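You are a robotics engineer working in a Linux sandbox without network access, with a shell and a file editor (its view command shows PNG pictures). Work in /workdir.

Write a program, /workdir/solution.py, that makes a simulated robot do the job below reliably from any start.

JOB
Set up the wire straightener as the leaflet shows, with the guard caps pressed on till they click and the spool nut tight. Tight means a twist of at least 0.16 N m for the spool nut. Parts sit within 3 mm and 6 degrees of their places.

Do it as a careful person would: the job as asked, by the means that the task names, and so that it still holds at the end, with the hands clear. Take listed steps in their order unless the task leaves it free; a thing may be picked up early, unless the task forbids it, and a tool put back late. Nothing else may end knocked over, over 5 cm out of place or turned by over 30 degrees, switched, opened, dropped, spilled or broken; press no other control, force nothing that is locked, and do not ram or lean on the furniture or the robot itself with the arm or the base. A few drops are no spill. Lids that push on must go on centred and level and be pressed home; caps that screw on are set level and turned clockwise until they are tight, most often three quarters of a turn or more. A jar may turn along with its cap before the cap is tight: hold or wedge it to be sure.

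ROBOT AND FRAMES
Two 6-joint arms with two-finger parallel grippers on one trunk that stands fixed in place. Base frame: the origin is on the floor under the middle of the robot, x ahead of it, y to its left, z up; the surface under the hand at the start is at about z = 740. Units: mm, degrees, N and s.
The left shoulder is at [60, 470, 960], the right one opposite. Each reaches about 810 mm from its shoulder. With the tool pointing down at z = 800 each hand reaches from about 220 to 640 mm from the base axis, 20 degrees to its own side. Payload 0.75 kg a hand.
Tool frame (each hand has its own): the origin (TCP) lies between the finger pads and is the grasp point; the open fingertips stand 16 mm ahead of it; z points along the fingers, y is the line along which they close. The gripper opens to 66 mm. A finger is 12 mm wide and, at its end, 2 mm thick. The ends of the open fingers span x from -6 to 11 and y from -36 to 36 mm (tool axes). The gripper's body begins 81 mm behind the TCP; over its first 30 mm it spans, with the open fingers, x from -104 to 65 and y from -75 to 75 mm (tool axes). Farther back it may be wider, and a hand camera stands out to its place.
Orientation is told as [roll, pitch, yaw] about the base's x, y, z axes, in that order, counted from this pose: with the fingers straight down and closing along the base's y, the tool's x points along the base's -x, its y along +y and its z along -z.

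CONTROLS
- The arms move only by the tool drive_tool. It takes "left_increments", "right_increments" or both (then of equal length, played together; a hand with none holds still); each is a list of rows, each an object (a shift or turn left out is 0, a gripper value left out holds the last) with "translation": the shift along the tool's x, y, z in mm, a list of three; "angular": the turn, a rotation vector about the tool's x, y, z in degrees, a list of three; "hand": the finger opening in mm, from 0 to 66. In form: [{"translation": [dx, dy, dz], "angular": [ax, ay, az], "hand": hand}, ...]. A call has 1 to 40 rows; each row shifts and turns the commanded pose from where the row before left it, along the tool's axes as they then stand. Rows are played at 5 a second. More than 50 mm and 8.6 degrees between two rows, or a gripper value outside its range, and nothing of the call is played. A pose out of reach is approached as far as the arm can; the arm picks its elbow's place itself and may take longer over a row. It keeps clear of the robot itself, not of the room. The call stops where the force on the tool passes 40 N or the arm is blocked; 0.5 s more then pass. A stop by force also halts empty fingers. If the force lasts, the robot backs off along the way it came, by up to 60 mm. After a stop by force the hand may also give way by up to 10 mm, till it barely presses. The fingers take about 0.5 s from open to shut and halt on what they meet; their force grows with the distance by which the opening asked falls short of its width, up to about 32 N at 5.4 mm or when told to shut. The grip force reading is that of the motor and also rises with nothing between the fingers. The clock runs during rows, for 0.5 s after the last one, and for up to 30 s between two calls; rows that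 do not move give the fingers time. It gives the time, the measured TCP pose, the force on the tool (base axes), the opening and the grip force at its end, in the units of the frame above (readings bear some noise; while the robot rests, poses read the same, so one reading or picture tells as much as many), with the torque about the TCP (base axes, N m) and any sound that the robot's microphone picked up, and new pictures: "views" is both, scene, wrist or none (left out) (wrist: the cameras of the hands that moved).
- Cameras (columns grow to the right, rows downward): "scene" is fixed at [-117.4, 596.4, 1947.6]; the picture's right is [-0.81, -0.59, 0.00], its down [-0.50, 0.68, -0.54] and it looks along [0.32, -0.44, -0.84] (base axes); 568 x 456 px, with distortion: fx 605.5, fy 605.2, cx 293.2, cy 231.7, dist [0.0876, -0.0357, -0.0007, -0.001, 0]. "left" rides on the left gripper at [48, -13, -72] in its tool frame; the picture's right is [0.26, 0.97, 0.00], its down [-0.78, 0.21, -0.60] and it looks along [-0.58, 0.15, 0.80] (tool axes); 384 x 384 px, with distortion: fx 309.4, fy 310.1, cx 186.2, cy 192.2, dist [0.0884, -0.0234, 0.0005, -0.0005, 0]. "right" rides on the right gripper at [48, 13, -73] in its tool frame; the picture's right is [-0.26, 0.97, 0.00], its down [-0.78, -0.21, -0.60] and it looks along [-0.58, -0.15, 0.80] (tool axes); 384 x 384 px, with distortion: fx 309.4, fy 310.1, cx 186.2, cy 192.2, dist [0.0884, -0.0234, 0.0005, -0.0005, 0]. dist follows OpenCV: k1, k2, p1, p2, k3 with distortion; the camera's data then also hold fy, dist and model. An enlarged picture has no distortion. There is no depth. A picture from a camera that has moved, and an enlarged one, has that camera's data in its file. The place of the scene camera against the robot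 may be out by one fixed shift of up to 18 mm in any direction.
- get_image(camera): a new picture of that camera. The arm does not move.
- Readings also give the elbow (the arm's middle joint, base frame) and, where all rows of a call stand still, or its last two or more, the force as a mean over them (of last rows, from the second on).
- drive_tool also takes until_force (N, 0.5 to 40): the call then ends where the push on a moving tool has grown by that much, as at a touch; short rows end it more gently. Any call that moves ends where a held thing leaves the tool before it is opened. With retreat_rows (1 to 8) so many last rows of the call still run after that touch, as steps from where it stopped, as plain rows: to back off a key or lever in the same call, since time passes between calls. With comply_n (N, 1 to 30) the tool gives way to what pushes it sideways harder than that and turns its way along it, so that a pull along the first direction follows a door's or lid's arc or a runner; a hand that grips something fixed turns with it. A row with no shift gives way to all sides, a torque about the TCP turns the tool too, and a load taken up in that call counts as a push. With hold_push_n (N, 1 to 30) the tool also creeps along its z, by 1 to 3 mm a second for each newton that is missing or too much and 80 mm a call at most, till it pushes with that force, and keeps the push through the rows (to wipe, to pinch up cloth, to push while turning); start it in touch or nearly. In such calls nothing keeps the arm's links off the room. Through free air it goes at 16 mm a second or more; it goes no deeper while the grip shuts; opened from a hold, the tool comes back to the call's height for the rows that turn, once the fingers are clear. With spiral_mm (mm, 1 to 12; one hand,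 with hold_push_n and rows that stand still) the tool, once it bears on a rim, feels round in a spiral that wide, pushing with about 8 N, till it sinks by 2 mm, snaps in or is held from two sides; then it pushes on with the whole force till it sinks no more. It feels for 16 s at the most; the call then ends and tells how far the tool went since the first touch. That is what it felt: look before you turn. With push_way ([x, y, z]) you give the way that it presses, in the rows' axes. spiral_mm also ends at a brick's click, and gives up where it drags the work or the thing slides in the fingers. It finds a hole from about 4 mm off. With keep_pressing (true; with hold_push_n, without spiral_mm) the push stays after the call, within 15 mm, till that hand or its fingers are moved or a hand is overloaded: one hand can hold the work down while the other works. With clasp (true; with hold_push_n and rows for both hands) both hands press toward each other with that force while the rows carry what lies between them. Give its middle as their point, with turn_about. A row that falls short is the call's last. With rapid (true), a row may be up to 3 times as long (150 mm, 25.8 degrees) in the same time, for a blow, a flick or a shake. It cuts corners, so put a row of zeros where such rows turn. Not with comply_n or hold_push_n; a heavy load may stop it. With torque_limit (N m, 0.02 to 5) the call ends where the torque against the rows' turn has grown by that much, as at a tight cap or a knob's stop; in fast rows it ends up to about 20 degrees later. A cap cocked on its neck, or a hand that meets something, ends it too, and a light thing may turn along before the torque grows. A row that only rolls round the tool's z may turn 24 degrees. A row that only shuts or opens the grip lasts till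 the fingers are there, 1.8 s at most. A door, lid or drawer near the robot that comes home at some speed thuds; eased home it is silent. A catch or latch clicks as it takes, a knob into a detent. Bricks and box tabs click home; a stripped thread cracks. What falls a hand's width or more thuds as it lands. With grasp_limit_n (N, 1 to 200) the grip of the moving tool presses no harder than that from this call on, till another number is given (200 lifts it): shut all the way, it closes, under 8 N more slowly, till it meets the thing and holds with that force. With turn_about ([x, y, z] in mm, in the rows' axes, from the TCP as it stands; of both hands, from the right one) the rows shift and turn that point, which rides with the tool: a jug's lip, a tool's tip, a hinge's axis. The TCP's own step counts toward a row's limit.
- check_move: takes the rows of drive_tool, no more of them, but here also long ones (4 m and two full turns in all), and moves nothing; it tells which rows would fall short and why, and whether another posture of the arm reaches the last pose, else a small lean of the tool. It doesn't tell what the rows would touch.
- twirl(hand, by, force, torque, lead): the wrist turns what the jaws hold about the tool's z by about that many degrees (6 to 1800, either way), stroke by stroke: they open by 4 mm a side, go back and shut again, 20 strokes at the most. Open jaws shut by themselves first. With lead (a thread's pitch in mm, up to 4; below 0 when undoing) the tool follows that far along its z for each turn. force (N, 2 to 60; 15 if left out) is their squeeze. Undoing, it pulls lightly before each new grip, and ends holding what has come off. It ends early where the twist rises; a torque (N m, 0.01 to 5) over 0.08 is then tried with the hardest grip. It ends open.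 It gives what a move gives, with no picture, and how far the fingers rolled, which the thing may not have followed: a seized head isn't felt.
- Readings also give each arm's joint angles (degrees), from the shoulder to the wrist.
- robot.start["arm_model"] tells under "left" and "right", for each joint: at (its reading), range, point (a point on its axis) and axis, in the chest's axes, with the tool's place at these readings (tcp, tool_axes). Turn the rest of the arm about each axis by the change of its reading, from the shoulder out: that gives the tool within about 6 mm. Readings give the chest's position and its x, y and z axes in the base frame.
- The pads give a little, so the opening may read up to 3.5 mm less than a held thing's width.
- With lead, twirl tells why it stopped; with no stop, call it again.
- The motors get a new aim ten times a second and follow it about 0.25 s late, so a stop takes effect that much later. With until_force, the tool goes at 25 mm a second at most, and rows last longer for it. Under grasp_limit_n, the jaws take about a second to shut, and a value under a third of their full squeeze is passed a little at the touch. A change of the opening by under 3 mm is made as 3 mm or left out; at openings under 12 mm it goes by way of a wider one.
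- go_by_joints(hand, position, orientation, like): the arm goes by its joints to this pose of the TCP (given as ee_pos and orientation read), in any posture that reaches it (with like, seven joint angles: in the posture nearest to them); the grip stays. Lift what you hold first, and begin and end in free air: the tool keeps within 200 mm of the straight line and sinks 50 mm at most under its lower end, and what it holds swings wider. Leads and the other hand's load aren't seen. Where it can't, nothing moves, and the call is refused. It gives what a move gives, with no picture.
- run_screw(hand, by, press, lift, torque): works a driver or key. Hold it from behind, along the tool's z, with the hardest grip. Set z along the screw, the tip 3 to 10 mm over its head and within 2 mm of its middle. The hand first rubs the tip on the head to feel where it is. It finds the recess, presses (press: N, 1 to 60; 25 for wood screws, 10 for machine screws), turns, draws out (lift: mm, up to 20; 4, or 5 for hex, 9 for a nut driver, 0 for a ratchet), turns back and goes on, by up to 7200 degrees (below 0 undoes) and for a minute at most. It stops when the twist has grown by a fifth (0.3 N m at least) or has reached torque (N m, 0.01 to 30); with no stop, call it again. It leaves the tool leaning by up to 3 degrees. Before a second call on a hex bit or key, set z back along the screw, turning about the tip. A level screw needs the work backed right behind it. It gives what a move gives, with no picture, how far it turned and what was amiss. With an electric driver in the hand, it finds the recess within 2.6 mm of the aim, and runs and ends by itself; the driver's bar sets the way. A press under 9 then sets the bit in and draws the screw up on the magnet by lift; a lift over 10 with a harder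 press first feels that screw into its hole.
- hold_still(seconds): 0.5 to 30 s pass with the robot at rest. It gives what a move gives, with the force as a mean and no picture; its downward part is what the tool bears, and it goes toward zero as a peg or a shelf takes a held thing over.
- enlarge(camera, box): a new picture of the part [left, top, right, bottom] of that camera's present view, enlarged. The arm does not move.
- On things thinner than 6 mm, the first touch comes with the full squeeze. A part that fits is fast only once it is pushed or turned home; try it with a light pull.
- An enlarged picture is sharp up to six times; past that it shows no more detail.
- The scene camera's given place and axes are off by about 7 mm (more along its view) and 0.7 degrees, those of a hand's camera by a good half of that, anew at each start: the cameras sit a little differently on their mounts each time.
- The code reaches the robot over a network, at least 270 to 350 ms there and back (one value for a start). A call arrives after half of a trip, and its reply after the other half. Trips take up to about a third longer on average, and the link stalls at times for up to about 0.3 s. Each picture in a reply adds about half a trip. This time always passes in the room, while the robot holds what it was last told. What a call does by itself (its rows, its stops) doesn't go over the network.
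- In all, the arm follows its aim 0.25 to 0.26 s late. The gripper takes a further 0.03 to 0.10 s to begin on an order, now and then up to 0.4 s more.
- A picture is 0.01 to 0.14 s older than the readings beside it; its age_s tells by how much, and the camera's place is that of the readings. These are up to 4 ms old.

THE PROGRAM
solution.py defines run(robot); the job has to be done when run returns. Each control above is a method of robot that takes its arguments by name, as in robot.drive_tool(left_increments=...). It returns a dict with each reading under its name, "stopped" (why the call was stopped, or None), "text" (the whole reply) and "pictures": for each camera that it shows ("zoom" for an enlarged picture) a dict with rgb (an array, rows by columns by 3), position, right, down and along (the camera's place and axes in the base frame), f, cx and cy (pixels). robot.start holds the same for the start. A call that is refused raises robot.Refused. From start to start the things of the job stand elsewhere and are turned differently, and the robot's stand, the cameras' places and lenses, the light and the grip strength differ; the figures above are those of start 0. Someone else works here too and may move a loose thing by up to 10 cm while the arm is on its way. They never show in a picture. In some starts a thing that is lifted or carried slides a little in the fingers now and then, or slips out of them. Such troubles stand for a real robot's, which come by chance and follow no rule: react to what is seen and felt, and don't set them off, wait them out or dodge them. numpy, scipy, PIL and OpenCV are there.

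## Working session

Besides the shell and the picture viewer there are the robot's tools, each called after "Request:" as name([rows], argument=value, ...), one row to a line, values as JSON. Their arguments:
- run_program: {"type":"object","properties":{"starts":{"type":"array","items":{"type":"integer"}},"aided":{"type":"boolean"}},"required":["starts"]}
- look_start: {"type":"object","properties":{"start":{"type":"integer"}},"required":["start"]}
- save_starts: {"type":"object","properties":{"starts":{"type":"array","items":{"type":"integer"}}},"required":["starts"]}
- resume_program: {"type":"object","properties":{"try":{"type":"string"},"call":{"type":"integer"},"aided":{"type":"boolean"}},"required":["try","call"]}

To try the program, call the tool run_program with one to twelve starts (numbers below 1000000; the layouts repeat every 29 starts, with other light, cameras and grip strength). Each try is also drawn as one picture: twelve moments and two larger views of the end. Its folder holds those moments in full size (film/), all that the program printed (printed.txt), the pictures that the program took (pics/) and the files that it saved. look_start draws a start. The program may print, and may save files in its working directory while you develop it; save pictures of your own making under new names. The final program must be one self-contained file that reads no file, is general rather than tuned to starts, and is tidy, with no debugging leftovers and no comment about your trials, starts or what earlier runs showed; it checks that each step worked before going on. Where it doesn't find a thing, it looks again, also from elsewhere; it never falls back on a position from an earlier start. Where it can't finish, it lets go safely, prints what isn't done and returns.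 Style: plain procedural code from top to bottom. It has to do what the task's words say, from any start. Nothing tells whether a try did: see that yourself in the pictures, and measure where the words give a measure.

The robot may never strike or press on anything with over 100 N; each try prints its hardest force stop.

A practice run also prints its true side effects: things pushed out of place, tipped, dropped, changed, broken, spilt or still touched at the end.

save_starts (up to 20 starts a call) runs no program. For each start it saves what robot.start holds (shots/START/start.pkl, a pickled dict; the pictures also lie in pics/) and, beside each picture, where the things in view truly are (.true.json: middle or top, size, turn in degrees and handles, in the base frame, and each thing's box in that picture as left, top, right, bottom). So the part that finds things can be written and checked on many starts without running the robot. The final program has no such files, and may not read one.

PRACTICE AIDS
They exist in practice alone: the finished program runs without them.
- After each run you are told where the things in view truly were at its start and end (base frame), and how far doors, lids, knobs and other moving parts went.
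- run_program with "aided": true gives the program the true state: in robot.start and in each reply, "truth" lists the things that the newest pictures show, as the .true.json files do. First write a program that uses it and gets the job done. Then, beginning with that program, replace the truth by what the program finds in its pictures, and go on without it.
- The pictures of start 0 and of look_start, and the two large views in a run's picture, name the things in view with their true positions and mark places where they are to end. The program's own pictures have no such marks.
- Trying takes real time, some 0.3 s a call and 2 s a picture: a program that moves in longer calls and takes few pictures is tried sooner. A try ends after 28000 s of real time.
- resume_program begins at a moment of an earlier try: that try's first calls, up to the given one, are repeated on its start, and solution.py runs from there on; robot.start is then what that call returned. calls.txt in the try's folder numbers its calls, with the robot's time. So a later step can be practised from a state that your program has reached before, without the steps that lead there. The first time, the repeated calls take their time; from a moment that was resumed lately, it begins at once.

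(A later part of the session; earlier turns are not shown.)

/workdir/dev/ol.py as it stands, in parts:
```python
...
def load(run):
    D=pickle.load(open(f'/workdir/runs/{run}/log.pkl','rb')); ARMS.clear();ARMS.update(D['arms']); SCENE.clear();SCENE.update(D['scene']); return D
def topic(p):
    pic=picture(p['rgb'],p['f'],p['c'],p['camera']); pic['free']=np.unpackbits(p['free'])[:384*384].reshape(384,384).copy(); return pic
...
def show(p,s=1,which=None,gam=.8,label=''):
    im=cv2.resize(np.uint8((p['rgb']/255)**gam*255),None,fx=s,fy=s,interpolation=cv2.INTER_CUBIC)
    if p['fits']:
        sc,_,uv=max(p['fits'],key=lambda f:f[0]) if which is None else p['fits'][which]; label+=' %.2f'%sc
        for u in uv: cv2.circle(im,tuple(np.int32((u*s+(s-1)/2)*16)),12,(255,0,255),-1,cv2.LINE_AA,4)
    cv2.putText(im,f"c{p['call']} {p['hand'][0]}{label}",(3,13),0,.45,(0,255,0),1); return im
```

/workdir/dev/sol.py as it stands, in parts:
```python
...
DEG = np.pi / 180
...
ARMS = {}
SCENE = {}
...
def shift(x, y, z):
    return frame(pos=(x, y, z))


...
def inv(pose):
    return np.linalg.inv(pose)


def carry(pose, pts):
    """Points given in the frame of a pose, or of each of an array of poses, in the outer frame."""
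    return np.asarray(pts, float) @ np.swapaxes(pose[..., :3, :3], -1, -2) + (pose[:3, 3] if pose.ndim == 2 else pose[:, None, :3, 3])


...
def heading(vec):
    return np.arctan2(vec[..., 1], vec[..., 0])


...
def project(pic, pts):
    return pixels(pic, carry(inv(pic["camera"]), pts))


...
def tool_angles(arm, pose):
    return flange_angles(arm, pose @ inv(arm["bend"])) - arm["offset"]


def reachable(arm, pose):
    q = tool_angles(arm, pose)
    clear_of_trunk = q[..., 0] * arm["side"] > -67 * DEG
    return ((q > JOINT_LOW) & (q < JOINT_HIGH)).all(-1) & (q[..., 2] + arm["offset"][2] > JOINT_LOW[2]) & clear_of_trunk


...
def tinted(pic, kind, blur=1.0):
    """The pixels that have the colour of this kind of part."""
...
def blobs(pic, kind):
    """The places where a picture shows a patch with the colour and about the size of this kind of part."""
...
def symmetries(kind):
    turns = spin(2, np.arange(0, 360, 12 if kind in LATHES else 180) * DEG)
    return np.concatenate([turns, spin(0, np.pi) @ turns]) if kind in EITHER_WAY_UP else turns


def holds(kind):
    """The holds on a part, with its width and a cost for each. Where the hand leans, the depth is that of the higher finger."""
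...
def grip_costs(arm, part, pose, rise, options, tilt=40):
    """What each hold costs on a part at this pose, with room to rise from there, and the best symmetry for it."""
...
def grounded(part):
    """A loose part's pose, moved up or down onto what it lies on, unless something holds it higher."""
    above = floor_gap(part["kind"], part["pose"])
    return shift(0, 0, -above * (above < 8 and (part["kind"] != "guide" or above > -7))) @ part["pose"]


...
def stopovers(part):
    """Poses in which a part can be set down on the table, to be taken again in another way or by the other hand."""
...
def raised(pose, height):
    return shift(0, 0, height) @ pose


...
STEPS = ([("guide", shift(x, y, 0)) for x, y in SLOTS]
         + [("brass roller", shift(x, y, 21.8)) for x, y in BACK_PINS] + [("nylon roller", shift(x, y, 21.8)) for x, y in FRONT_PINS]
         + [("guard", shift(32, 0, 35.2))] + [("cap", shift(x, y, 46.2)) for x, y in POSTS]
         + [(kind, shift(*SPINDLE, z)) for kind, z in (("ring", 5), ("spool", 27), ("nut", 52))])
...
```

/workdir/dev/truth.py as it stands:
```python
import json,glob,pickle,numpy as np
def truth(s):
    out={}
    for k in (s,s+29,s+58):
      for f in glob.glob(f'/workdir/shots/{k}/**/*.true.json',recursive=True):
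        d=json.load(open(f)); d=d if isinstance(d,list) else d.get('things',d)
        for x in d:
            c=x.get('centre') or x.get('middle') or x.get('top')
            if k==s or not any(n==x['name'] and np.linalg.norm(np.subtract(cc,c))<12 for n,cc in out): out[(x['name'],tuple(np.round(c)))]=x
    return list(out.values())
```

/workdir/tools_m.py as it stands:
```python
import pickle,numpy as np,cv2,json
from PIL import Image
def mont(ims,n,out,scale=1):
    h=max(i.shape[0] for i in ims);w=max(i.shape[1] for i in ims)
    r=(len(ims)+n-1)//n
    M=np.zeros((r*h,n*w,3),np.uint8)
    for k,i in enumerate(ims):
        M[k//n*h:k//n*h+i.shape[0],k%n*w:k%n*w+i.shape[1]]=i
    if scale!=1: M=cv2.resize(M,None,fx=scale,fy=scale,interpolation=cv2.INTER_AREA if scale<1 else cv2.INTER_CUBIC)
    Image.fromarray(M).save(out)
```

Request:
run_program(starts=[61,91,64,104,67,83,85,76,77,78,80,82])

```text
start 61: the program ran to its end; ended at 642 s after 342 calls; force stops 0; side effects: none; picture: runs/019_start61/film.png
truly, at the start (base frame, mm): straightener base middle [575.0, 15.0, 779.0], turned -44.0 degrees; brake ring middle [460.0, 416.0, 750.0], turned -162.0 degrees; wire spool middle [731.0, 408.0, 763.0], turned 14.0 degrees; brass roller middle [568.0, -234.0, 758.0], turned -42.0 degrees; nylon roller middle [490.0, -249.0, 758.0], turned -102.0 degrees; brass roller middle [546.0, -278.0, 758.0], turned -125.0 degrees; nylon roller middle [519.0, -421.0, 758.0], turned -171.0 degrees; brass roller middle [605.0, -385.0, 758.0], turned 43.0 degrees; roller guard middle [670.0, -358.0, 764.0], turned -98.0 degrees; wire guide middle [520.0, 290.0, 773.0], turned -90.0 degrees; wire guide middle [520.0, 225.0, 773.0], turned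 -90.0 degrees; spool nut middle [463.0, 263.0, 749.0], turned -1.0 degrees; guard cap middle [562.0, 259.0, 757.0], turned 19.0 degrees; guard cap middle [646.0, 357.0, 757.0], turned 80.0 degrees; spool board middle [595.0, 310.0, 751.0], turned -90.0 degrees; roller board middle [591.0, -347.0, 750.0], turned -98.0 degrees
truly, at the end (base frame, mm): straightener base middle [525.0, -24.0, 779.0], turned -69.0 degrees; brake ring middle [460.0, 416.0, 750.0], turned -162.0 degrees; wire spool middle [730.0, 408.0, 763.0], turned 14.0 degrees; brass roller middle [562.0, -91.0, 781.0], turned -3.0 degrees; nylon roller middle [535.0, -78.0, 781.0], turned -96.0 degrees; brass roller middle [546.0, -50.0, 781.0], turned -95.0 degrees; nylon roller middle [518.0, -37.0, 781.0], turned -144.0 degrees; brass roller middle [530.0, -9.0, 781.0], turned 71.0 degrees; roller guard middle [650.0, -356.0, 764.0], turned -99.0 degrees; wire guide middle [577.0, -157.0, 769.0], turned -69.0 degrees; wire guide middle [498.0, 43.0, 769.0], turned -68.0 degrees; spool nut middle [463.0, 263.0, 749.0], turned -1.0 degrees; guard cap middle [561.0, 259.0, 757.0], turned 18.0 degrees; guard cap middle [645.0, 357.0, 757.0], turned 80.0 degrees; spool board middle [594.0, 310.0, 751.0], turned -90.0 degrees; roller board middle [591.0, -347.0, 750.0], turned -98.0 degrees
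Not done: guard not fitted, cap not fitted, cap not fitted, ring not fitted, spool not fitted, nut not fitted, spool nut not tight.

start 91: the program ran to its end; ended at 1252 s after 626 calls; force stops 0; side effects: none; picture: runs/019_start91/film.png
truly, at the start (base frame, mm): straightener base middle [562.0, -17.0, 779.0], turned -53.0 degrees; brake ring middle [593.0, 223.0, 754.0], turned 4.0 degrees; wire spool middle [649.0, 368.0, 766.0], turned -84.0 degrees; brass roller middle [569.0, -201.0, 758.0], turned -85.0 degrees; nylon roller middle [545.0, -407.0, 758.0], turned 115.0 degrees; brass roller middle [550.0, -335.0, 758.0], turned 142.0 degrees; nylon roller middle [525.0, -452.0, 749.0], turned 122.0 degrees; brass roller middle [654.0, -434.0, 758.0], turned 28.0 degrees; roller guard middle [656.0, -315.0, 764.0], turned -91.0 degrees; wire guide middle [506.0, 288.0, 773.0], turned -79.0 degrees; wire guide middle [518.0, 224.0, 773.0], turned -79.0 degrees; spool nut middle [690.0, 442.0, 751.0], turned 35.0 degrees; guard cap middle [688.0, 313.0, 757.0], turned -177.0 degrees; guard cap middle [476.0, 419.0, 757.0], turned -173.0 degrees; spool board middle [576.0, 322.0, 751.0], turned -79.0 degrees; roller board middle [576.0, -313.0, 750.0], turned -91.0 degrees
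truly, at the end (base frame, mm): straightener base middle [519.0, -53.0, 779.0], turned -31.0 degrees; brake ring middle [412.0, 11.0, 764.0], turned -27.0 degrees; wire spool middle [412.0, 12.0, 786.0], turned -129.0 degrees; brass roller middle [589.0, -84.0, 781.0], turned -71.0 degrees; brass roller middle [551.0, -61.0, 781.0], turned 130.0 degrees; brass roller middle [514.0, -38.0, 781.0], turned 101.0 degrees; roller guard middle [545.0, -70.0, 794.0], turned 149.0 degrees; wire guide middle [641.0, -127.0, 769.0], turned -31.0 degrees; wire guide middle [457.0, -16.0, 769.0], turned -31.0 degrees; spool nut middle [412.0, 11.0, 812.0], turned -32.0 degrees; guard cap middle [494.0, -17.0, 806.0], turned 154.0 degrees; guard cap middle [598.0, -123.0, 806.0], turned -126.0 degrees; spool board middle [575.0, 322.0, 751.0], turned -79.0 degrees; roller board middle [576.0, -313.0, 750.0], turned -91.0 degrees
The wire straightener is set up.

start 64: the program ran to its end; ended at 438 s after 209 calls; force stops 0; side effects: none; picture: runs/019_start64/film.png
truly, at the start (base frame, mm): straightener base middle [504.0, 0.0, 779.0], turned -112.0 degrees; brake ring middle [518.0, 360.0, 754.0], turned -49.0 degrees; wire spool middle [600.0, 447.0, 762.0], turned 13.0 degrees; brass roller middle [538.0, -247.0, 758.0], turned 25.0 degrees; nylon roller middle [550.0, -453.0, 749.0], turned 6.0 degrees; brass roller middle [560.0, -337.0, 758.0], turned -22.0 degrees; nylon roller middle [479.0, -239.0, 758.0], turned 37.0 degrees; brass roller middle [689.0, -460.0, 750.0], turned -174.0 degrees; roller guard middle [675.0, -320.0, 764.0], turned -90.0 degrees; wire guide middle [520.0, 290.0, 773.0], turned -90.0 degrees; wire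 guide middle [520.0, 225.0, 773.0], turned -90.0 degrees; spool nut middle [685.0, 438.0, 752.0], turned 17.0 degrees; guard cap middle [647.0, 216.0, 757.0], turned 16.0 degrees; guard cap middle [462.0, 293.0, 748.0], turned -32.0 degrees; spool board middle [595.0, 310.0, 751.0], turned -90.0 degrees
truly, at the end (base frame, mm): straightener base middle [504.0, 0.0, 779.0], turned -112.0 degrees; brake ring middle [518.0, 360.0, 754.0], turned -48.0 degrees; wire spool middle [600.0, 447.0, 762.0], turned 13.0 degrees; brass roller middle [538.0, -247.0, 758.0], turned 25.0 degrees; nylon roller middle [550.0, -453.0, 749.0], turned 6.0 degrees; brass roller middle [560.0, -337.0, 758.0], turned -22.0 degrees; nylon roller middle [479.0, -239.0, 758.0], turned 37.0 degrees; brass roller middle [689.0, -460.0, 750.0], turned -174.0 degrees; roller guard middle [675.0, -320.0, 764.0], turned -90.0 degrees; wire guide middle [408.0, 28.0, 744.0], turned -53.0 degrees; wire guide middle [451.0, -133.0, 769.0], turned 69.0 degrees; spool nut middle [685.0, 438.0, 752.0], turned 16.0 degrees; guard cap middle [647.0, 216.0, 757.0], turned 16.0 degrees; guard cap middle [462.0, 293.0, 748.0], turned -32.0 degrees; spool board middle [595.0, 310.0, 751.0], turned -90.0 degrees; roller board middle [595.0, -320.0, 750.0], turned -90.0 degrees
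Not done: guide not fitted, brass roller not fitted, brass roller not fitted, brass roller not fitted, nylon roller not fitted, nylon roller not fitted, guard not fitted, cap not fitted, cap not fitted, ring not fitted, spool not fitted, nut not fitted, spool nut not tight.

start 104: the program ran to its end; ended at 1601 s after 698 calls; force stops 2, the hardest at 40 N; side effects: none; picture: runs/019_start104/film.png
truly, at the start (base frame, mm): straightener base middle [550.0, -26.0, 779.0], turned 11.0 degrees; brake ring middle [709.0, 429.0, 752.0], turned 123.0 degrees; wire spool middle [580.0, 259.0, 766.0], turned 20.0 degrees; brass roller middle [534.0, -213.0, 758.0], turned -59.0 degrees; nylon roller middle [674.0, -201.0, 758.0], turned -3.0 degrees; brass roller middle [597.0, -176.0, 750.0], turned 9.0 degrees; nylon roller middle [460.0, -439.0, 749.0], turned -158.0 degrees; brass roller middle [503.0, -402.0, 758.0], turned 89.0 degrees; roller guard middle [675.0, -320.0, 764.0], turned -90.0 degrees; wire guide middle [515.0, 289.0, 773.0], turned -87.0 degrees; wire guide middle [519.0, 225.0, 773.0], turned -87.0 degrees; spool nut middle [492.0, 178.0, 751.0], turned 168.0 degrees; guard cap middle [477.0, 459.0, 748.0], turned -153.0 degrees; guard cap middle [601.0, 464.0, 748.0], turned 15.0 degrees
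truly, at the end (base frame, mm): straightener base middle [492.0, 0.0, 779.0], turned 47.0 degrees; brake ring middle [407.0, -92.0, 764.0], turned 88.0 degrees; wire spool middle [407.0, -92.0, 786.0], turned -17.0 degrees; brass roller middle [505.0, 31.0, 781.0], turned -30.0 degrees; roller guard middle [513.0, 23.0, 794.0], turned -133.0 degrees; wire guide middle [443.0, -52.0, 769.0], turned -133.0 degrees; wire guide middle [589.0, 105.0, 769.0], turned -132.0 degrees; spool nut middle [407.0, -91.0, 812.0], turned -173.0 degrees; guard cap middle [576.0, 64.0, 806.0], turned -174.0 degrees; spool board middle [588.0, 314.0, 751.0], turned -87.0 degrees; roller board middle [595.0, -320.0, 750.0], turned -90.0 degrees
The wire straightener is set up.

start 67: the program ran to its end; ended at 1120 s after 534 calls; force stops 0; side effects: none; picture: runs/019_start67/film.png
truly, at the start (base frame, mm): straightener base middle [458.0, -40.0, 779.0], turned -3.0 degrees; brake ring middle [591.0, 218.0, 754.0], turned -22.0 degrees; wire spool middle [567.0, 305.0, 766.0], turned 178.0 degrees; brass roller middle [449.0, -231.0, 750.0], turned -4.0 degrees; nylon roller middle [386.0, -390.0, 758.0], turned 61.0 degrees; brass roller middle [486.0, -330.0, 758.0], turned -174.0 degrees; nylon roller middle [363.0, -253.0, 749.0], turned -77.0 degrees; brass roller middle [455.0, -417.0, 758.0], turned -15.0 degrees; roller guard middle [575.0, -370.0, 764.0], turned -90.0 degrees; wire guide middle [416.0, 217.0, 773.0], turned -100.0 degrees; wire guide middle [405.0, 153.0, 773.0], turned -100.0 degrees; spool nut middle [567.0, 161.0, 757.0], turned -146.0 degrees; guard cap middle [515.0, 215.0, 757.0], turned -64.0 degrees; guard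 cap middle [429.0, 339.0, 757.0], turned -73.0 degrees; spool board middle [494.0, 224.0, 751.0], turned -100.0 degrees; roller board middle [495.0, -370.0, 750.0], turned -90.0 degrees
truly, at the end (base frame, mm): straightener base middle [438.0, -70.0, 779.0], turned -20.0 degrees; brake ring middle [320.0, -28.0, 764.0], turned -59.0 degrees; wire spool middle [320.0, -27.0, 786.0], turned 110.0 degrees; roller guard middle [467.0, -81.0, 794.0], turned 160.0 degrees; wire guide middle [370.0, -46.0, 769.0], turned -20.0 degrees; wire guide middle [572.0, -118.0, 769.0], turned -20.0 degrees; spool nut middle [320.0, -27.0, 812.0], turned -178.0 degrees; guard cap middle [529.0, -122.0, 806.0], turned -83.0 degrees; guard cap middle [406.0, -39.0, 806.0], turned -93.0 degrees; roller board middle [495.0, -370.0, 750.0], turned -90.0 degrees; spool board middle [493.0, 224.0, 751.0], turned -100.0 degrees
The wire straightener is set up.

start 83: the program ran to its end; ended at 1183 s after 574 calls; force stops 1, the hardest at 40 N; side effects: none; picture: runs/019_start83/film.png
truly, at the start (base frame, mm): straightener base middle [477.0, 36.0, 779.0], turned -169.0 degrees; brake ring middle [444.0, 442.0, 751.0], turned 91.0 degrees; wire spool middle [599.0, 365.0, 766.0], turned 150.0 degrees; brass roller middle [459.0, -292.0, 758.0], turned -19.0 degrees; nylon roller middle [485.0, -394.0, 758.0], turned 84.0 degrees; brass roller middle [468.0, -191.0, 749.0], turned 59.0 degrees; nylon roller middle [349.0, -352.0, 750.0], turned 82.0 degrees; brass roller middle [570.0, -220.0, 758.0], turned -176.0 degrees; roller guard middle [569.0, -331.0, 764.0], turned -89.0 degrees; wire guide middle [420.0, 290.0, 773.0], turned -90.0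 degrees; wire guide middle [420.0, 225.0, 773.0], turned -90.0 degrees; spool nut middle [493.0, 294.0, 757.0], turned 30.0 degrees; guard cap middle [403.0, 181.0, 749.0], turned 2.0 degrees; guard cap middle [580.0, 177.0, 748.0], turned -44.0 degrees; roller board middle [489.0, -332.0, 750.0], turned -89.0 degrees; spool board middle [495.0, 310.0, 751.0], turned -90.0 degrees
truly, at the end (base frame, mm): straightener base middle [463.0, 63.0, 779.0], turned -156.0 degrees; wire spool middle [578.0, 114.0, 786.0], turned 141.0 degrees; roller guard middle [433.0, 50.0, 794.0], turned 24.0 degrees; wire guide middle [529.0, 92.0, 769.0], turned -156.0 degrees; wire guide middle [333.0, 5.0, 769.0], turned -156.0 degrees; spool nut middle [577.0, 114.0, 812.0], turned 19.0 degrees; guard cap middle [361.0, 38.0, 806.0], turned -18.0 degrees; guard cap middle [507.0, 63.0, 806.0], turned -11.0 degrees; roller board middle [489.0, -332.0, 750.0], turned -89.0 degrees; spool board middle [495.0, 310.0, 751.0], turned -90.0 degrees
The wire straightener is set up.

start 85: the program ran to its end; ended at 541 s after 293 calls; force stops 0; side effects: none; picture: runs/019_start85/film.png
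truly, at the start (base frame, mm): straightener base middle [477.0, 19.0, 779.0], turned -164.0 degrees; brake ring middle [378.0, 367.0, 754.0], turned 123.0 degrees; wire spool middle [584.0, 402.0, 766.0], turned 34.0 degrees; brass roller middle [482.0, -284.0, 758.0], turned 174.0 degrees; nylon roller middle [597.0, -187.0, 749.0], turned 88.0 degrees; brass roller middle [475.0, -320.0, 758.0], turned -90.0 degrees; nylon roller middle [468.0, -453.0, 749.0], turned 153.0 degrees; brass roller middle [425.0, -385.0, 758.0], turned -81.0 degrees; roller guard middle [575.0, -320.0, 764.0], turned -90.0 degrees; wire guide middle [420.0, 290.0, 773.0], turned -90.0 degrees; wire guide middle [420.0, 225.0, 773.0], turned -90.0 degrees; spool nut middle [583.0, 280.0, 757.0], turned 50.0 degrees; guard cap middle [503.0, 461.0, 748.0], turned 122.0 degrees; guard cap middle [542.0, 181.0, 748.0], turned -87.0 degrees; roller board middle [495.0, -320.0, 750.0], turned -90.0 degrees; spool board middle [495.0, 310.0, 751.0], turned -90.0 degrees
truly, at the end (base frame, mm): straightener base middle [471.0, 32.0, 779.0], turned -159.0 degrees; brake ring middle [378.0, 367.0, 754.0], turned 123.0 degrees; wire spool middle [584.0, 402.0, 766.0], turned 34.0 degrees; brass roller middle [445.0, 10.0, 781.0], turned -178.0 degrees; nylon roller middle [458.0, 38.0, 781.0], turned 36.0 degrees; brass roller middle [404.0, -6.0, 781.0], turned -32.0 degrees; nylon roller middle [417.0, 22.0, 781.0], turned -94.0 degrees; brass roller middle [487.0, 26.0, 781.0], turned 127.0 degrees; roller guard middle [575.0, -320.0, 764.0], turned -90.0 degrees; wire guide middle [538.0, 58.0, 769.0], turned 21.0 degrees; wire guide middle [338.0, -20.0, 769.0], turned -159.0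 degrees; spool nut middle [583.0, 280.0, 757.0], turned 50.0 degrees; guard cap middle [503.0, 461.0, 748.0], turned 122.0 degrees; guard cap middle [542.0, 181.0, 748.0], turned -87.0 degrees; spool board middle [495.0, 310.0, 751.0], turned -90.0 degrees; roller board middle [495.0, -320.0, 750.0], turned -90.0 degrees
Not done: guard not fitted, cap not fitted, cap not fitted, ring not fitted, spool not fitted, nut not fitted, spool nut not tight.

start 76: the program ran to its end; ended at 977 s after 515 calls; force stops 1, the hardest at 40 N; side effects: none; picture: runs/019_start76/film.png
truly, at the start (base frame, mm): straightener base middle [411.0, -105.0, 779.0], turned -150.0 degrees; brake ring middle [434.0, 353.0, 754.0], turned -78.0 degrees; wire spool middle [518.0, 328.0, 766.0], turned -115.0 degrees; brass roller middle [420.0, -309.0, 758.0], turned -12.0 degrees; nylon roller middle [409.0, -408.0, 758.0], turned -35.0 degrees; brass roller middle [448.0, -355.0, 758.0], turned 163.0 degrees; nylon roller middle [460.0, -447.0, 758.0], turned -156.0 degrees; brass roller middle [366.0, -381.0, 758.0], turned -170.0 degrees; roller guard middle [527.0, -373.0, 764.0], turned -90.0 degrees; wire guide middle [377.0, 265.0, 773.0], turned -105.0 degrees; wire guide middle [360.0, 203.0, 773.0], turned -105.0 degrees; spool nut middle [480.0, 123.0, 751.0], turned 150.0 degrees; guard cap middle [324.0, 229.0, 757.0], turned 138.0 degrees; guard cap middle [410.0, 229.0, 757.0], turned -99.0 degrees; roller board middle [447.0, -373.0, 750.0], turned -90.0 degrees; spool board middle [455.0, 265.0, 751.0], turned -105.0 degrees
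truly, at the end (base frame, mm): straightener base middle [410.0, -103.0, 779.0], turned -149.0 degrees; brake ring middle [644.0, 12.0, 745.0], turned 11.0 degrees; wire spool middle [519.0, 329.0, 766.0], turned -116.0 degrees; roller guard middle [383.0, -120.0, 794.0], turned -149.0 degrees; wire guide middle [472.0, -66.0, 769.0], turned 31.0 degrees; wire guide middle [288.0, -177.0, 769.0], turned 31.0 degrees; spool nut middle [480.0, 123.0, 751.0], turned 150.0 degrees; guard cap middle [312.0, -141.0, 806.0], turned 11.0 degrees; guard cap middle [454.0, -98.0, 806.0], turned -164.0 degrees; roller board middle [447.0, -373.0, 750.0], turned -90.0 degrees; spool board middle [456.0, 266.0, 751.0], turned -105.0 degrees
Not done: ring not fitted, spool not fitted, nut not fitted, spool nut not tight.

start 77: the program ran to its end; ended at 1065 s after 521 calls; force stops 0; side effects: none; picture: runs/019_start77/film.png
truly, at the start (base frame, mm): straightener base middle [463.0, -83.0, 779.0], turned -13.0 degrees; brake ring middle [543.0, 174.0, 754.0], turned -89.0 degrees; wire spool middle [561.0, 384.0, 766.0], turned 101.0 degrees; brass roller middle [427.0, -275.0, 758.0], turned 24.0 degrees; nylon roller middle [352.0, -413.0, 750.0], turned 84.0 degrees; brass roller middle [504.0, -381.0, 758.0], turned -69.0 degrees; brass roller middle [394.0, -363.0, 758.0], turned 172.0 degrees; roller guard middle [575.0, -370.0, 764.0], turned -90.0 degrees; wire guide middle [390.0, 257.0, 773.0], turned -90.0 degrees; wire guide middle [390.0, 192.0, 773.0], turned -90.0 degrees; spool nut middle [582.0, 257.0, 757.0], turned 147.0 degrees; guard cap middle [492.0, 395.0, 757.0], turned -47.0 degrees; guard cap middle [363.0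, 286.0, 757.0], turned -22.0 degrees; spool board middle [465.0, 277.0, 751.0], turned -90.0 degrees; roller board middle [495.0, -370.0, 750.0], turned -90.0 degrees
truly, at the end (base frame, mm): straightener base middle [463.0, -83.0, 779.0], turned -13.0 degrees; brake ring middle [341.0, -54.0, 764.0], turned -135.0 degrees; wire spool middle [342.0, -54.0, 786.0], turned 50.0 degrees; roller guard middle [494.0, -91.0, 794.0], turned 167.0 degrees; wire guide middle [602.0, -116.0, 769.0], turned 166.0 degrees; wire guide middle [393.0, -66.0, 769.0], turned 167.0 degrees; spool nut middle [341.0, -54.0, 812.0], turned 97.0 degrees; guard cap middle [428.0, -56.0, 806.0], turned -98.0 degrees; guard cap middle [560.0, -124.0, 806.0], turned -83.0 degrees; spool board middle [464.0, 278.0, 751.0], turned -90.0 degrees; roller board middle [495.0, -370.0, 750.0], turned -90.0 degrees
The wire straightener is set up.

start 78: the program ran to its end; ended at 896 s after 499 calls; force stops 0; side effects: none; picture: runs/019_start78/film.png
truly, at the start (base frame, mm): straightener base middle [486.0, -12.0, 779.0], turned -78.0 degrees; brake ring middle [489.0, 431.0, 754.0], turned 138.0 degrees; wire spool middle [367.0, 420.0, 763.0], turned 46.0 degrees; brass roller middle [427.0, -225.0, 758.0], turned -77.0 degrees; nylon roller middle [399.0, -452.0, 749.0], turned 92.0 degrees; brass roller middle [493.0, -208.0, 758.0], turned 3.0 degrees; nylon roller middle [364.0, -297.0, 753.0], turned 21.0 degrees; brass roller middle [379.0, -212.0, 758.0], turned -118.0 degrees; roller guard middle [575.0, -320.0, 764.0], turned -90.0 degrees; wire guide middle [417.0, 294.0, 773.0], turned -94.0 degrees; wire guide middle [412.0, 229.0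, 773.0], turned -94.0 degrees; spool nut middle [513.0, 270.0, 757.0], turned 72.0 degrees; guard cap middle [597.0, 386.0, 757.0], turned -123.0 degrees; guard cap middle [542.0, 439.0, 749.0], turned 11.0 degrees; spool board middle [493.0, 309.0, 751.0], turned -94.0 degrees; roller board middle [495.0, -320.0, 750.0], turned -90.0 degrees
truly, at the end (base frame, mm): straightener base middle [486.0, -12.0, 779.0], turned -78.0 degrees; brake ring middle [459.0, 110.0, 764.0], turned 84.0 degrees; wire spool middle [367.0, 421.0, 763.0], turned 46.0 degrees; roller guard middle [492.0, -44.0, 794.0], turned 102.0 degrees; wire guide middle [517.0, -152.0, 769.0], turned -78.0 degrees; wire guide middle [470.0, 58.0, 769.0], turned -77.0 degrees; spool nut middle [512.0, 270.0, 757.0], turned 72.0 degrees; guard cap middle [490.0, -118.0, 806.0], turned 148.0 degrees; guard cap middle [495.0, 31.0, 806.0], turned -125.0 degrees; roller board middle [495.0, -320.0, 750.0], turned -90.0 degrees; spool board middle [492.0, 309.0, 751.0], turned -94.0 degrees
Not done: spool not fitted, nut not fitted, spool nut not tight.

start 80: the program ran to its end; ended at 1122 s after 512 calls; force stops 0; side effects: none; picture: runs/019_start80/film.png
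truly, at the start (base frame, mm): straightener base middle [365.0, 1.0, 779.0], turned -82.0 degrees; brake ring middle [366.0, 405.0, 754.0], turned 40.0 degrees; wire spool middle [457.0, 429.0, 766.0], turned 32.0 degrees; brass roller middle [397.0, -273.0, 758.0], turned 2.0 degrees; nylon roller middle [306.0, -323.0, 758.0], turned 170.0 degrees; brass roller middle [400.0, -346.0, 758.0], turned 77.0 degrees; nylon roller middle [314.0, -431.0, 758.0], turned 86.0 degrees; brass roller middle [280.0, -389.0, 758.0], turned 99.0 degrees; roller guard middle [475.0, -320.0, 764.0], turned -90.0 degrees; wire guide middle [323.0, 285.0, 773.0], turned -84.0 degrees; wire guide middle [330.0, 221.0, 773.0], turned -84.0 degrees; spool nut middle [293.0, 339.0, 757.0], turned -118.0 degrees; guard cap middle [303.0, 454.0, 748.0], turned -16.0 degrees; guard cap middle [290.0, 384.0, 757.0], turned -87.0 degrees; spool board middle [395.0, 313.0, 751.0], turned -84.0 degrees; roller board middle [395.0, -320.0, 750.0], turned -90.0 degrees
truly, at the end (base frame, mm): straightener base middle [364.0, 1.0, 779.0], turned -82.0 degrees; brake ring middle [347.0, 125.0, 764.0], turned 5.0 degrees; wire spool middle [347.0, 125.0, 786.0], turned -14.0 degrees; roller guard middle [369.0, -31.0, 794.0], turned -82.0 degrees; wire guide middle [354.0, 72.0, 769.0], turned -81.0 degrees; wire guide middle [384.0, -141.0, 769.0], turned 98.0 degrees; spool nut middle [347.0, 125.0, 812.0], turned -143.0 degrees; guard cap middle [361.0, -104.0, 806.0], turned 139.0 degrees; guard cap middle [377.0, 43.0, 806.0], turned -109.0 degrees; spool board middle [394.0, 313.0, 751.0], turned -84.0 degrees; roller board middle [395.0, -320.0, 750.0], turned -90.0 degrees
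The wire straightener is set up.

start 82: the program ran to its end; ended at 1138 s after 534 calls; force stops 0; side effects: none; picture: runs/019_start82/film.png
truly, at the start (base frame, mm): straightener base middle [388.0, 11.0, 779.0], turned -73.0 degrees; brake ring middle [518.0, 255.0, 754.0], turned 83.0 degrees; wire spool middle [444.0, 439.0, 766.0], turned 97.0 degrees; brass roller middle [335.0, -286.0, 758.0], turned 8.0 degrees; nylon roller middle [373.0, -454.0, 758.0], turned -168.0 degrees; brass roller middle [382.0, -182.0, 749.0], turned -116.0 degrees; nylon roller middle [328.0, -191.0, 750.0], turned -23.0 degrees; brass roller middle [521.0, -236.0, 750.0], turned -17.0 degrees; roller guard middle [459.0, -364.0, 764.0], turned -103.0 degrees; wire guide middle [327.0, 299.0, 773.0], turned -87.0 degrees; wire guide middle [330.0, 234.0, 773.0], turned -87.0 degrees; spool nut middle [307.0, 418.0, 757.0], turned -161.0 degrees; guard cap middle [451.0, 313.0, 757.0], turned 69.0 degrees; guard cap middle [406.0, 315.0, 757.0], turned 152.0 degrees; spool board middle [401.0, 323.0, 751.0], turned -87.0 degrees; roller board middle [381.0, -346.0, 750.0], turned -103.0 degrees
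truly, at the end (base frame, mm): straightener base middle [387.0, 11.0, 779.0], turned -73.0 degrees; brake ring middle [350.0, 130.0, 764.0], turned -74.0 degrees; wire spool middle [350.0, 131.0, 786.0], turned 35.0 degrees; roller guard middle [397.0, -19.0, 794.0], turned -72.0 degrees; wire guide middle [430.0, -125.0, 769.0], turned 108.0 degrees; wire guide middle [366.0, 80.0, 769.0], turned -73.0 degrees; spool nut middle [350.0, 131.0, 812.0], turned 144.0 degrees; guard cap middle [392.0, 55.0, 806.0], turned 26.0 degrees; guard cap middle [401.0, -93.0, 806.0], turned -113.0 degrees; roller board middle [381.0, -346.0, 750.0], turned -103.0 degrees; spool board middle [400.0, 323.0, 751.0], turned -87.0 degrees
The wire straightener is set up.
```

```bash
cd /workdir; python dev/sm.py 019; for s in 61 85; do echo == $s; grep -A30 "===== guard" runs/019_start$s/trace.txt | cut -c1-170; done
```

```text
start104 <drag right [-125.    0> S S <drag left [-125.    0.> S <drag left [76.  10.5 2> S S <drag left [-125.    0.> <STOP force on t> S <drag left [-125.    0.> S <drag left [76.  10.5 2> S <drag left [-125.    0.> S <drag left [-125.    0.> S <drag left [-125.    0.> S <drag left [-125.    0.> S <drag left [76.  10.5 2> <STOP force on t> S <drag left [76.  10.5 2> S |guid@233: e67:0.76 l11 . w2 |guid@256: e72:0.77 l7 . w3 |bras@280: r8 . w1 |bras@303: r10 . |bras@325: r16 . |nylo@347: r12 . |nylo@365: r13 . |guar@386: r11 b105:0.00 . w3 |cap@417: e108:0.75 l28~ l16 . w2 . w2 . |cap@470: <NO PLAN> e120:0.76 e123:0.75 l30~ l19 . |ring@525: l13 . w1 |spoo@548: l7 . |nut@566: l7 . w2 . w1 . w1 <strokes right 240 tilt> <STOP torque gre>x2 <END []> <real 2402>
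start61 <drag right [104. -18. > S <drag right [104. -18. > S |guid@118: l18 h57:0.63 . w1 r10 . w1 |guid@167: l7 h67:0.63 . w1 |bras@189: r8 . |bras@213: r9 . |bras@235: r8 . |nylo@257: r9 . w2 |nylo@280: r8 . |guar@299: <NO PLAN>x7 <FAILED> <END ['guard not fitted> <real 1018>
start64 |guid@97: l34~ e55:-0.65 l35~ r17 . w2 |guid@158: <NO PLAN>x7 <FAILED> <END ['guide not fitted> <real 788>
start67 <drag right [104. -18. > S |guid@107: l16 h54:0.59 . r8 . w3 |guid@152: l7 . |bras@173: r13 . |bras@195: r7 . |bras@215: r7 . w1 |nylo@237: r8 . |nylo@255: r8 . |guar@279: r6 b95:0.00 . |cap@297: l9 . |cap@323: l14~ r7 . |ring@359: l8 . w1 |spoo@387: l5 . |nut@411: l6 . w1 <strokes left 240 tilt > <STOP torque gre>x2 <END []> <real 1706>
start76 |guid@94: l16 . r6 h57:0.59 . |guid@133: l9 . w2 |bras@157: r6 . |bras@179: r6 . |bras@197: r6 . |nylo@218: r7 . |nylo@239: r8 . |guar@259: r5 . |cap@278: l13~ r6 . |cap@316: <NO PLAN> l12 . |ring@342: l14 . p111:0.16 r10 b114:0.48 S S S S S S S S S S S S S S S <put aside 1.8260735660> r12 b133:0.41 S S S S S S S S S S S S S S S <put aside 2.2426621238> r10 . w5 . w4 <STOP held thing> w1 <STOP force on t> <UNWORKABLE [42. 57. 52> <NO PLAN>x3 <FAILED> <END ['ring not fitted'> <real 1528>
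start77 |guid@90: l19 . w1 r9 . w1 |guid@135: l8 . w2 |bras@160: r6 . |bras@183: r7 . w1 |bras@205: r7 . |nylo@229: r8 . w2 |nylo@255: r12 . |guar@278: r6 b90:0.00 . |cap@300: l9 . |cap@321: l14~ r7 . |ring@359: l8 . w1 |spoo@385: l5 . |nut@405: l6 . <strokes right 240 tilt> <STOP torque gre>x2 <END []> <real 1572>
start78 |guid@92: l19 . r11 . w1 |guid@137: l6 . |bras@159: r8 . w3 |bras@187: r7 . |bras@209: r7 . w2 |nylo@232: r10 . |nylo@256: r9 . |guar@278: r8 . |cap@302: e94:0.80 l15 . <HEARD pop> l8 . |cap@346: l13~ r6 . |ring@384: e105:-0.02 l8 . |spoo@411: <FAILED> <END ['spool not fitted> <real 1346>
start80 |guid@90: e47:0.75 l16 h49:0.64 . r9 . |guid@137: e60:0.81 l6 . |bras@164: r6 . |bras@189: r6 . |bras@210: r6 . w2 |nylo@234: r8 . |nylo@257: r7 . |guar@276: r5 . |cap@295: l6 . w1 |cap@317: l29~ l16 . |ring@352: l8 . |spoo@373: l5 . w1 |nut@395: l5 . <strokes left 240 tilt > <STOP torque gre>x2 <END []> <real 1809>
start82 |guid@91: l17 . r10 . |guid@137: l6 . w1 |bras@160: e65:0.28 r16 . w2 |bras@187: r7 . w2 |bras@211: r6 . w2 |nylo@252: r8 . |nylo@272: r15 . |guar@295: r6 . |cap@318: l6 . w1 |cap@343: l10 . |ring@362: l9 . |spoo@386: l5 . |nut@406: l5 . w2 <strokes left 240 tilt > <STOP torque gre>x2 <END []> <real 1779>
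start83 <drag left [-125.    0.> <STOP force on t> S <drag left [-125.    0.> S |guid@117: l6 . |guid@140: l6 h56:0.60 . |bras@162: r10 . |bras@190: r8 . w1 |bras@215: r7 . w1 |nylo@241: r11 . w2 |nylo@270: r17 . |guar@292: r8 b87:0.48 . w1 |cap@315: l10 . w1 |cap@336: l29~ l15 . |ring@372: l8 . w4 |spoo@400: l6 . w1 |nut@421: l7 . w1 <strokes left 108 tilt > b114:0.00 b116:0.00 b118:0.00 <STOP torque gre> b120:0.00 <STOP torque gre> b122:0.00 <END []> <real 2017>
start85 <drag left [-125.    0.> <STOP held thing> S |guid@108: l7 . |guid@128: l6 . w1 |bras@151: r10 . |bras@175: r8 . |bras@197: r6 . |nylo@222: r11 . |nylo@247: r10 . w1 |guar@268: <NO PLAN>x7 <FAILED> <END ['guard not fitted> <real 948>
start91 <drag right [-125.    0> S <drag right [-125.    0> S |guid@114: l19 h52:0.60 . r10 . w2 |guid@166: l7 h62:0.48 <put aside 1.5470478754> h63:0.56 l7 h65:0.58 . w2 |bras@207: r8 . |bras@230: r8 . |bras@252: e79:0.40 r10 . |nylo@281: r8 . |nylo@305: r10 . |guar@328: <NO PLAN> r17 b108:0.00 . |cap@371: l10 . w2 |cap@396: l20~ r9 . w1 |ring@431: l8 . |spoo@456: l5 . |nut@478: l14~ l6 . <strokes left 180 tilt > <STOP torque gre>x2 <END []> <real 1874>
== 61
[299 543] ===== guard [32.   0.  35.2]
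[301 547] examine 96 guard 1.34 [-1.8  1.3 -1.2] 0 gap 11.3
[303 552] hook [-0.4  0.8 -0.6] [-11.9  -1.7   5.4] q2 57
[304 555] pulled 29.891309608659526 [ 3.5 -1.1  5.7] [18.8  4.2 -5.6]
[307 562] examine 97 guard 1.31 [ 7.4 -2.9 -1.1] 2 gap 9.7
[307 562] NO PLAN
[310 569] scan 99 guard guard [ 658. -350.  762.] 0 1.33
[312 573] examine 100 guard 1.33 [-1.1 -0.6  2.2] 0 gap 12.2
[314 577] hook [-0.6  0.5 -0.6] [-14.5  -2.9   5. ] q2 65
[315 579] pulled 10.74885590595727 [ 2.9 -0.6  2.4] [19.6  4.4 -7.6]
[318 586] examine 101 guard 1.32 [ 5.3 -1.8 -1.8] 1 gap 10.2
[318 586] NO PLAN
[321 594] scan 103 guard guard [ 656. -349.  763.] 0 1.33
[321 594] NO PLAN
[324 598] scan 105 guard guard [ 656. -350.  763.] 0 1.33
[326 606] examine 106 guard 1.33 [-1.3 -1.3 -0.4] 0 gap 10.5
[326 606] NO PLAN
[329 613] scan 108 guard guard [ 656. -349.  763.] 0 1.33
[329 613] NO PLAN
[332 616] scan 110 guard guard [ 655. -350.  763.] 0 1.32
[332 616] NO PLAN
[335 620] scan 112 guard guard [ 656. -349.  763.] 0 1.32
[337 628] examine 113 guard 1.33 [-1.6 -1.8 -0.2] 0 gap 10.7
[337 628] NO PLAN
[340 636] scan 115 guard guard [ 656. -350.  763.] 0 1.33
[340 636] FAILED
[342 642] END ['guard not fitted', 'cap not fitted', 'cap not fitted', 'ring not fitted', 'spool not fitted', 'nut not fitted', 'spool nut not tight']
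[342 642] real 1018
== 85
[268 495] ===== guard [32.   0.  35.2]
[268 495] NO PLAN
[271 502] scan 90 guard guard [ 577. -322.  760.] 0 1.33
[273 509] examine 91 guard 1.16 [-4.2  1.2 -0.8] 0 gap 7.1
[273 509] NO PLAN
[276 516] scan 93 guard guard [ 576. -321.  760.] 0 1.32
[276 516] NO PLAN
[279 519] scan 95 guard guard [ 575. -322.  760.] 0 1.33
[279 519] NO PLAN
[282 523] scan 97 guard guard [ 575. -322.  760.] 0 1.33
[282 523] NO PLAN
[285 528] scan 99 guard guard [ 575. -322.  760.] 0 1.33
[285 528] NO PLAN
[288 532] scan 101 guard guard [ 575. -322.  760.] 0 1.33
[288 532] NO PLAN
[291 536] scan 103 guard guard [ 575. -322.  760.] 0 1.32
[291 536] FAILED
[293 541] END ['guard not fitted', 'cap not fitted', 'cap not fitted', 'ring not fitted', 'spool not fitted', 'nut not fitted', 'spool nut not tight']
[293 541] real 948
```

```bash
cd /workdir && echo == 64; grep -A60 -m1 "===== guide" runs/019_start64/trace.txt | cut -c1-170; echo == 78;  grep -A30 "===== spool" runs/019_start78/trace.txt | cut -c1-170
```

```text
== 64
[97 204] ===== guide [142.8   0.    0. ]
[99 213] examine 53 guide 1.00 [-2.6 -0.1  0.6] 0 gap 2.0
[99 213] plan left 33.8 tilt 54 > 36 lift 0 [438. 112. 744.]
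[103 221] take [-1.   0.8  0.1] [104 222] width -1.1
[107 230] held 54 0.69 [ 0.4  0.5 -0.6] [-0.6  3.   0.4]
[109 234] set down [ 1.   0.9 -1.5]
[115 251] examine 55 guide -0.65 [ 5.4 -1.8  5.2] 95 gap 3.0
[119 265] examine 56 guide 1.00 [-0.7 -0.9  0.2] 0 gap 2.0
[119 265] plan left 35.2 tilt 54 > 36 lift 0 [438. 112. 744.]
[123 273] take [-0.3 -0.8 -1.1] [124 274] width -1.1
[127 282] held 57 0.69 [ 0.8  0.3 -0.3] [0.5 2.7 0. ]
[129 286] set down [ 0.5 -1.7 -0.3]
[134 302] examine 58 guide 0.91 [-1.9  0.2 -1.4] 90 gap -1.2
[134 302] plan right 17.4 tilt 42 > 48 lift 0 seat
[139 310] take [-0.   0.4 -0.7] [140 312] width -1.0
[143 321] held 59 0.69 [-0.1  0.8 -1. ] [-1.3  0.8 -1.2]
[144 321] base 60 0.79 127 [ 1.7 -1.4 -1.6  0.3 -0.5  0.1]
[147 326] ready [-0.2 -0.2 -0.9]
[148 327] feel 0 [0.9 0.3 1.4] [-5.3 -4.3  8.5]
[149 329] feel 0 [1.2 0.7 1.5] [0.  0.3 6.5]
[150 332] feel 0.8 [-0.3 -2.  -0.1] [-3.8 -2.4  6.4]
[151 335] feel 1.5 [-0.3 -1.5 -3.4] [-2.3 -1.8  4.7]
[152 336] down [-0.  -1.3  0.8] [-6.8 -4.2  5.7]
[156 341] base 61 0.82 152 [ 0.4 -0.1 -0.1 -0.   0.   0. ]
[158 343] placed 62 0.88 [ 0.2  0.1 -0.7 -0.1 -0.2  0.8]
[158 343] ===== guide [-72.   0.   0.]
[182 387] scan 74 guide guide [420.  17. 770.] 0 0.37
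[185 391] scan 76 guide guide [ 455. -130.  775.] 1 1.28
[186 391] scan 77 guide guide [410.  24. 742.] 91 1.01
[186 391] NO PLAN
[186 391] NO PLAN
[190 406] scan 79 guide guide [407.  22. 741.] 88 0.42
[191 406] scan 80 guide guide [ 456. -133.  774.] 1 1.23
[191 406] NO PLAN
[195 416] scan 82 guide guide [ 455. -133.  773.] 1 1.25
[195 416] NO PLAN
[198 421] scan 84 guide guide [ 455. -132.  773.] 1 1.25
[198 421] NO PLAN
[201 425] scan 86 guide guide [ 456. -132.  774.] 1 1.25
[201 425] NO PLAN
[204 429] scan 88 guide guide [ 456. -132.  774.] 1 1.25
[204 429] NO PLAN
[207 433] scan 90 guide guide [ 455. -132.  773.] 1 1.25
[207 433] FAILED
[209 438] END ['guide not fitted', 'brass roller not fitted', 'brass roller not fitted', 'brass roller not fitted', 'nylon roller not fitted', 'nylon roller not fitted', 
[209 438] real 788
== 78
[411 752] ===== spool [-125.    0.   27.]
[497 891] FAILED
[499 896] END ['spool not fitted', 'nut not fitted', 'spool nut not tight']
[499 896] real 1346
```

```bash
cd /workdir && cat > tmp/t15.py <<'E'
from ol import *
for run in ('019_start61','019_start85','019_start91'):
    D=load(run); g=[p for p in SCENE['parts'] if p['kind']=='guard']
    if not g: 
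        p=[p for p in D['pics'] if p['fits']][-1]; print('no guard'); continue
    g=g[0]; o=holds('guard'); arm=ARMS['right']; print(run,np.round(arm['offset']/DEG,1),g['pose'][:3,3],'base',SCENE['base'][:3,3],heading(SCENE['base'][:,0])/DEG)
    for nm,pose,rise in (('pick',grounded(g),30),('seat',SCENE['base']@STEPS[7][1],31),('seat4',raised(SCENE['base']@STEPS[7][1],4),27)):
        c,t=grip_costs(arm,g,pose,rise,o); P=pose@symmetries('guard')[:,None]@o[0]
        print(nm,'%.1f'%c.min(),np.isfinite(c).sum(),'reach',(reachable(arm,P)&reachable(arm,shift(0,0,rise)@P)).sum(),'max q2',(tool_angles(arm,P)[...,2].max()/DEG).round(1), 'left', np.isfinite(grip_costs(ARMS['left'],g,pose,rise,o)[0]).sum())
        if nm=='pick': c0=c
        else: print('   both',np.isfinite(c+c0).sum())
    print(len(stopovers(g)),len(SCENE['spots']))
E
./py tmp/t15.py; grep -A16 "===== guard" runs/019_start91/trace.txt | cut -c1-170;  grep -A12 "===== guard" runs/019_start104/trace.txt | cut -c1-170; grep -B1 -E "scan|spool" runs/019_start78/trace.txt | grep scan | head -30
```

```text
019_start61 [ 1.5  0.3 -0.2 -2.6 -1.5 -2. ] [ 656.01 -349.53  762.59] base [525.19 -19.37 757.6 ] -68.35907762544068
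pick 4.4 222 reach 630 max q2 62.5 left 0
seat 5.9 80 reach 81 max q2 48.8 left 115
   both 0
seat4 5.8 81 reach 81 max q2 48.8 left 121
   both 0
24 856
019_start85 [ 0.6  0.2  0.3 -1.9 -0.1 -1. ] [ 574.99 -321.53  759.96] base [470.64  31.97 757.39] -158.8797439088545
pick 4.0 9 reach 2447 max q2 84.5 left 0
seat 2.1 915 reach 916 max q2 89.5 left 1027
   both 0
seat4 2.1 916 reach 916 max q2 89.5 left 1028
   both 0
24 968
019_start91 [ 1.6  0.1  0.3 -4.1 -0.6  0.9] [543.04 -68.19 794.02] base [515.96 -51.35 758.71] -31.307195516144688
pick 4.9 172 reach 188 max q2 52.6 left 58
seat 4.9 171 reach 187 max q2 52.6 left 58
   both 171
seat4 4.9 175 reach 187 max q2 52.5 left 58
   both 171
24 813
[328 591] ===== guard [32.   0.  35.2]
[330 595] examine 100 guard 1.35 [-0.9  1.1 -1.7] 0 gap 9.3
[333 601] hook [-0.8 -0.2  0.3] [-12.5  -3.6   4.8] q2 63
[334 604] pulled 32.607005615540174 [ 3.5 -0.6  7.1] [16.6  5.  -5.8]
[337 613] examine 101 guard 1.37 [ 5.6 -0.7  0.5] 1 gap 9.4
[339 616] examine 102 guard 1.35 [-2.2 -0.7 -2.2] 0 gap 7.7
[339 616] NO PLAN
[342 624] scan 104 guard guard [ 635. -313.  761.] 0 1.35
[344 628] examine 105 guard 1.36 [-1.4  0.2  0.1] 0 gap 9.1
[346 632] hook [2.3 1.1 0.7] [-3.3 -1.4  5.1] q2 70
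[347 634] pulled 10.958045072236246 [2.3 0.9 1.7] [14.5  3.4 -7.6]
[350 643] examine 106 guard 1.25 [-0.4 -0.5  0.8] 0 gap 10.1
[350 643] plan right 17.1 tilt 31 > 30 lift 0 seat
[355 650] take [ 3.3 -0.4  1.3] [356 652] width -0.9
[359 661] held 107 0.84 [ 1.2 -0.4  1.3] [-0.7  0.   0.8]
[360 661] base 108 0.00 0 [-0.   0.   0.7 -0.  -0.1  0. ]
[363 666] ready [0.6 0.1 0.4]
[386 795] ===== guard [32.   0.  35.2]
[388 805] examine 102 guard 1.33 [-1.  -0.7 -0.4] 0 gap 12.5
[390 810] hook [ 1.  -1.3 -0.9] [-17.3  -6.6   4.8] q2 52
[391 813] pulled 29.519188772801385 [ 2.6 -0.7  2.2] [18.4  6.8 -6.7]
[394 821] examine 103 guard 1.18 [2.4 1.9 1.1] 0 gap 13.7
[394 821] plan right 11.2 tilt 30 > 30 lift 0 seat
[396 825] take [-0.2  0.2  0.4] [397 826] width -0.8
[401 834] held 104 0.69 [ 0.4  0.1 -0.2] [-0.1  0.   0.1]
[402 834] base 105 0.00 0 [-0.  -0.   0.8  0.6 -0.3 -0. ]
[405 839] ready [ 0.2  0.5 -1.5]
[406 841] feel 0 [-0.6  0.3 -0.6] [-6.1 -7.9  2.8]
[407 842] feel 0 [-0.4  0.2 -0.7] [-8.3 -9.7  2.7]
[408 846] feel 0.8 [ 0.3 -0.6 -1.9] [-6.3 -7.2  2. ]
[52 107] scan 21 ring ring [494. 430. 750.] 28 1.08
[53 107] scan 22 cap cap [376. 431. 753.] 88 0.08
[54 107] scan 23 cap cap [550. 438. 742.] 88 1.04
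[55 107] scan 24 cap cap [603. 383. 751.] 1 1.03
[58 121] scan 26 cap cap [548. 439. 737.] 89 1.10
[59 121] scan 27 cap cap [600. 383. 752.] 0 1.07
[62 131] scan 29 guide guide [412. 229. 776.] 0 1.13
[63 131] scan 30 guide guide [418. 294. 776.] 0 1.20
[64 131] scan 31 nut nut [514. 269. 753.] 1 1.19
[67 140] scan 33 cap cap [407. 200. 753.] 91 0.60
[75 154] scan 37 guard guard [ 574. -327.  765.] 1 1.33
[76 154] scan 38 nylon roller nylon roller [ 395. -457.  748.] 0 1.12
[81 163] scan 41 brass roller brass roller [ 376. -216.  755.] 1 1.19
[82 163] scan 42 brass roller brass roller [ 424. -230.  753.] 2 1.16
[83 163] scan 43 brass roller brass roller [ 490. -213.  756.] 0 1.18
[84 163] scan 44 nylon roller nylon roller [ 360. -301.  751.] 32 0.94
[87 176] scan 46 nylon roller nylon roller [ 361. -301.  751.] 33 0.93
[390 718] scan 107 ring ring [440. 504. 741.] 1 1.08
```

```bash
cd /workdir && cat > tmp/t16.py <<'E'
from ol import *
D=load('019_start78'); out=[]
for i,p in enumerate(D['pics']):
    if p['f']>330: continue
    pic=topic(p); uv=project(pic,np.array([371,420,763.]))
    if (uv>20).all() and (uv<364).all() and carry(inv(pic['camera']),np.array([371,420,763.]))[2]>50 and len(out)<6 and (i<30 or i>108):
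        im=show(p,1,label=' #%d'%i); m=tinted(pic,'spool'); im2=im.copy(); im2[m>0]=(0,255,0)
        print(i,[(np.round(b['place']),b['whole']) for b in blobs(pic,'spool')]); out+=[im,im2]
mont(out[:8],4,'tmp/a.png')
E
./py tmp/t16.py
```

```text
17 []
20 []
116 [(array([380., 247., 770.]), np.False_), (array([464., 140., 770.]), np.False_)]
```

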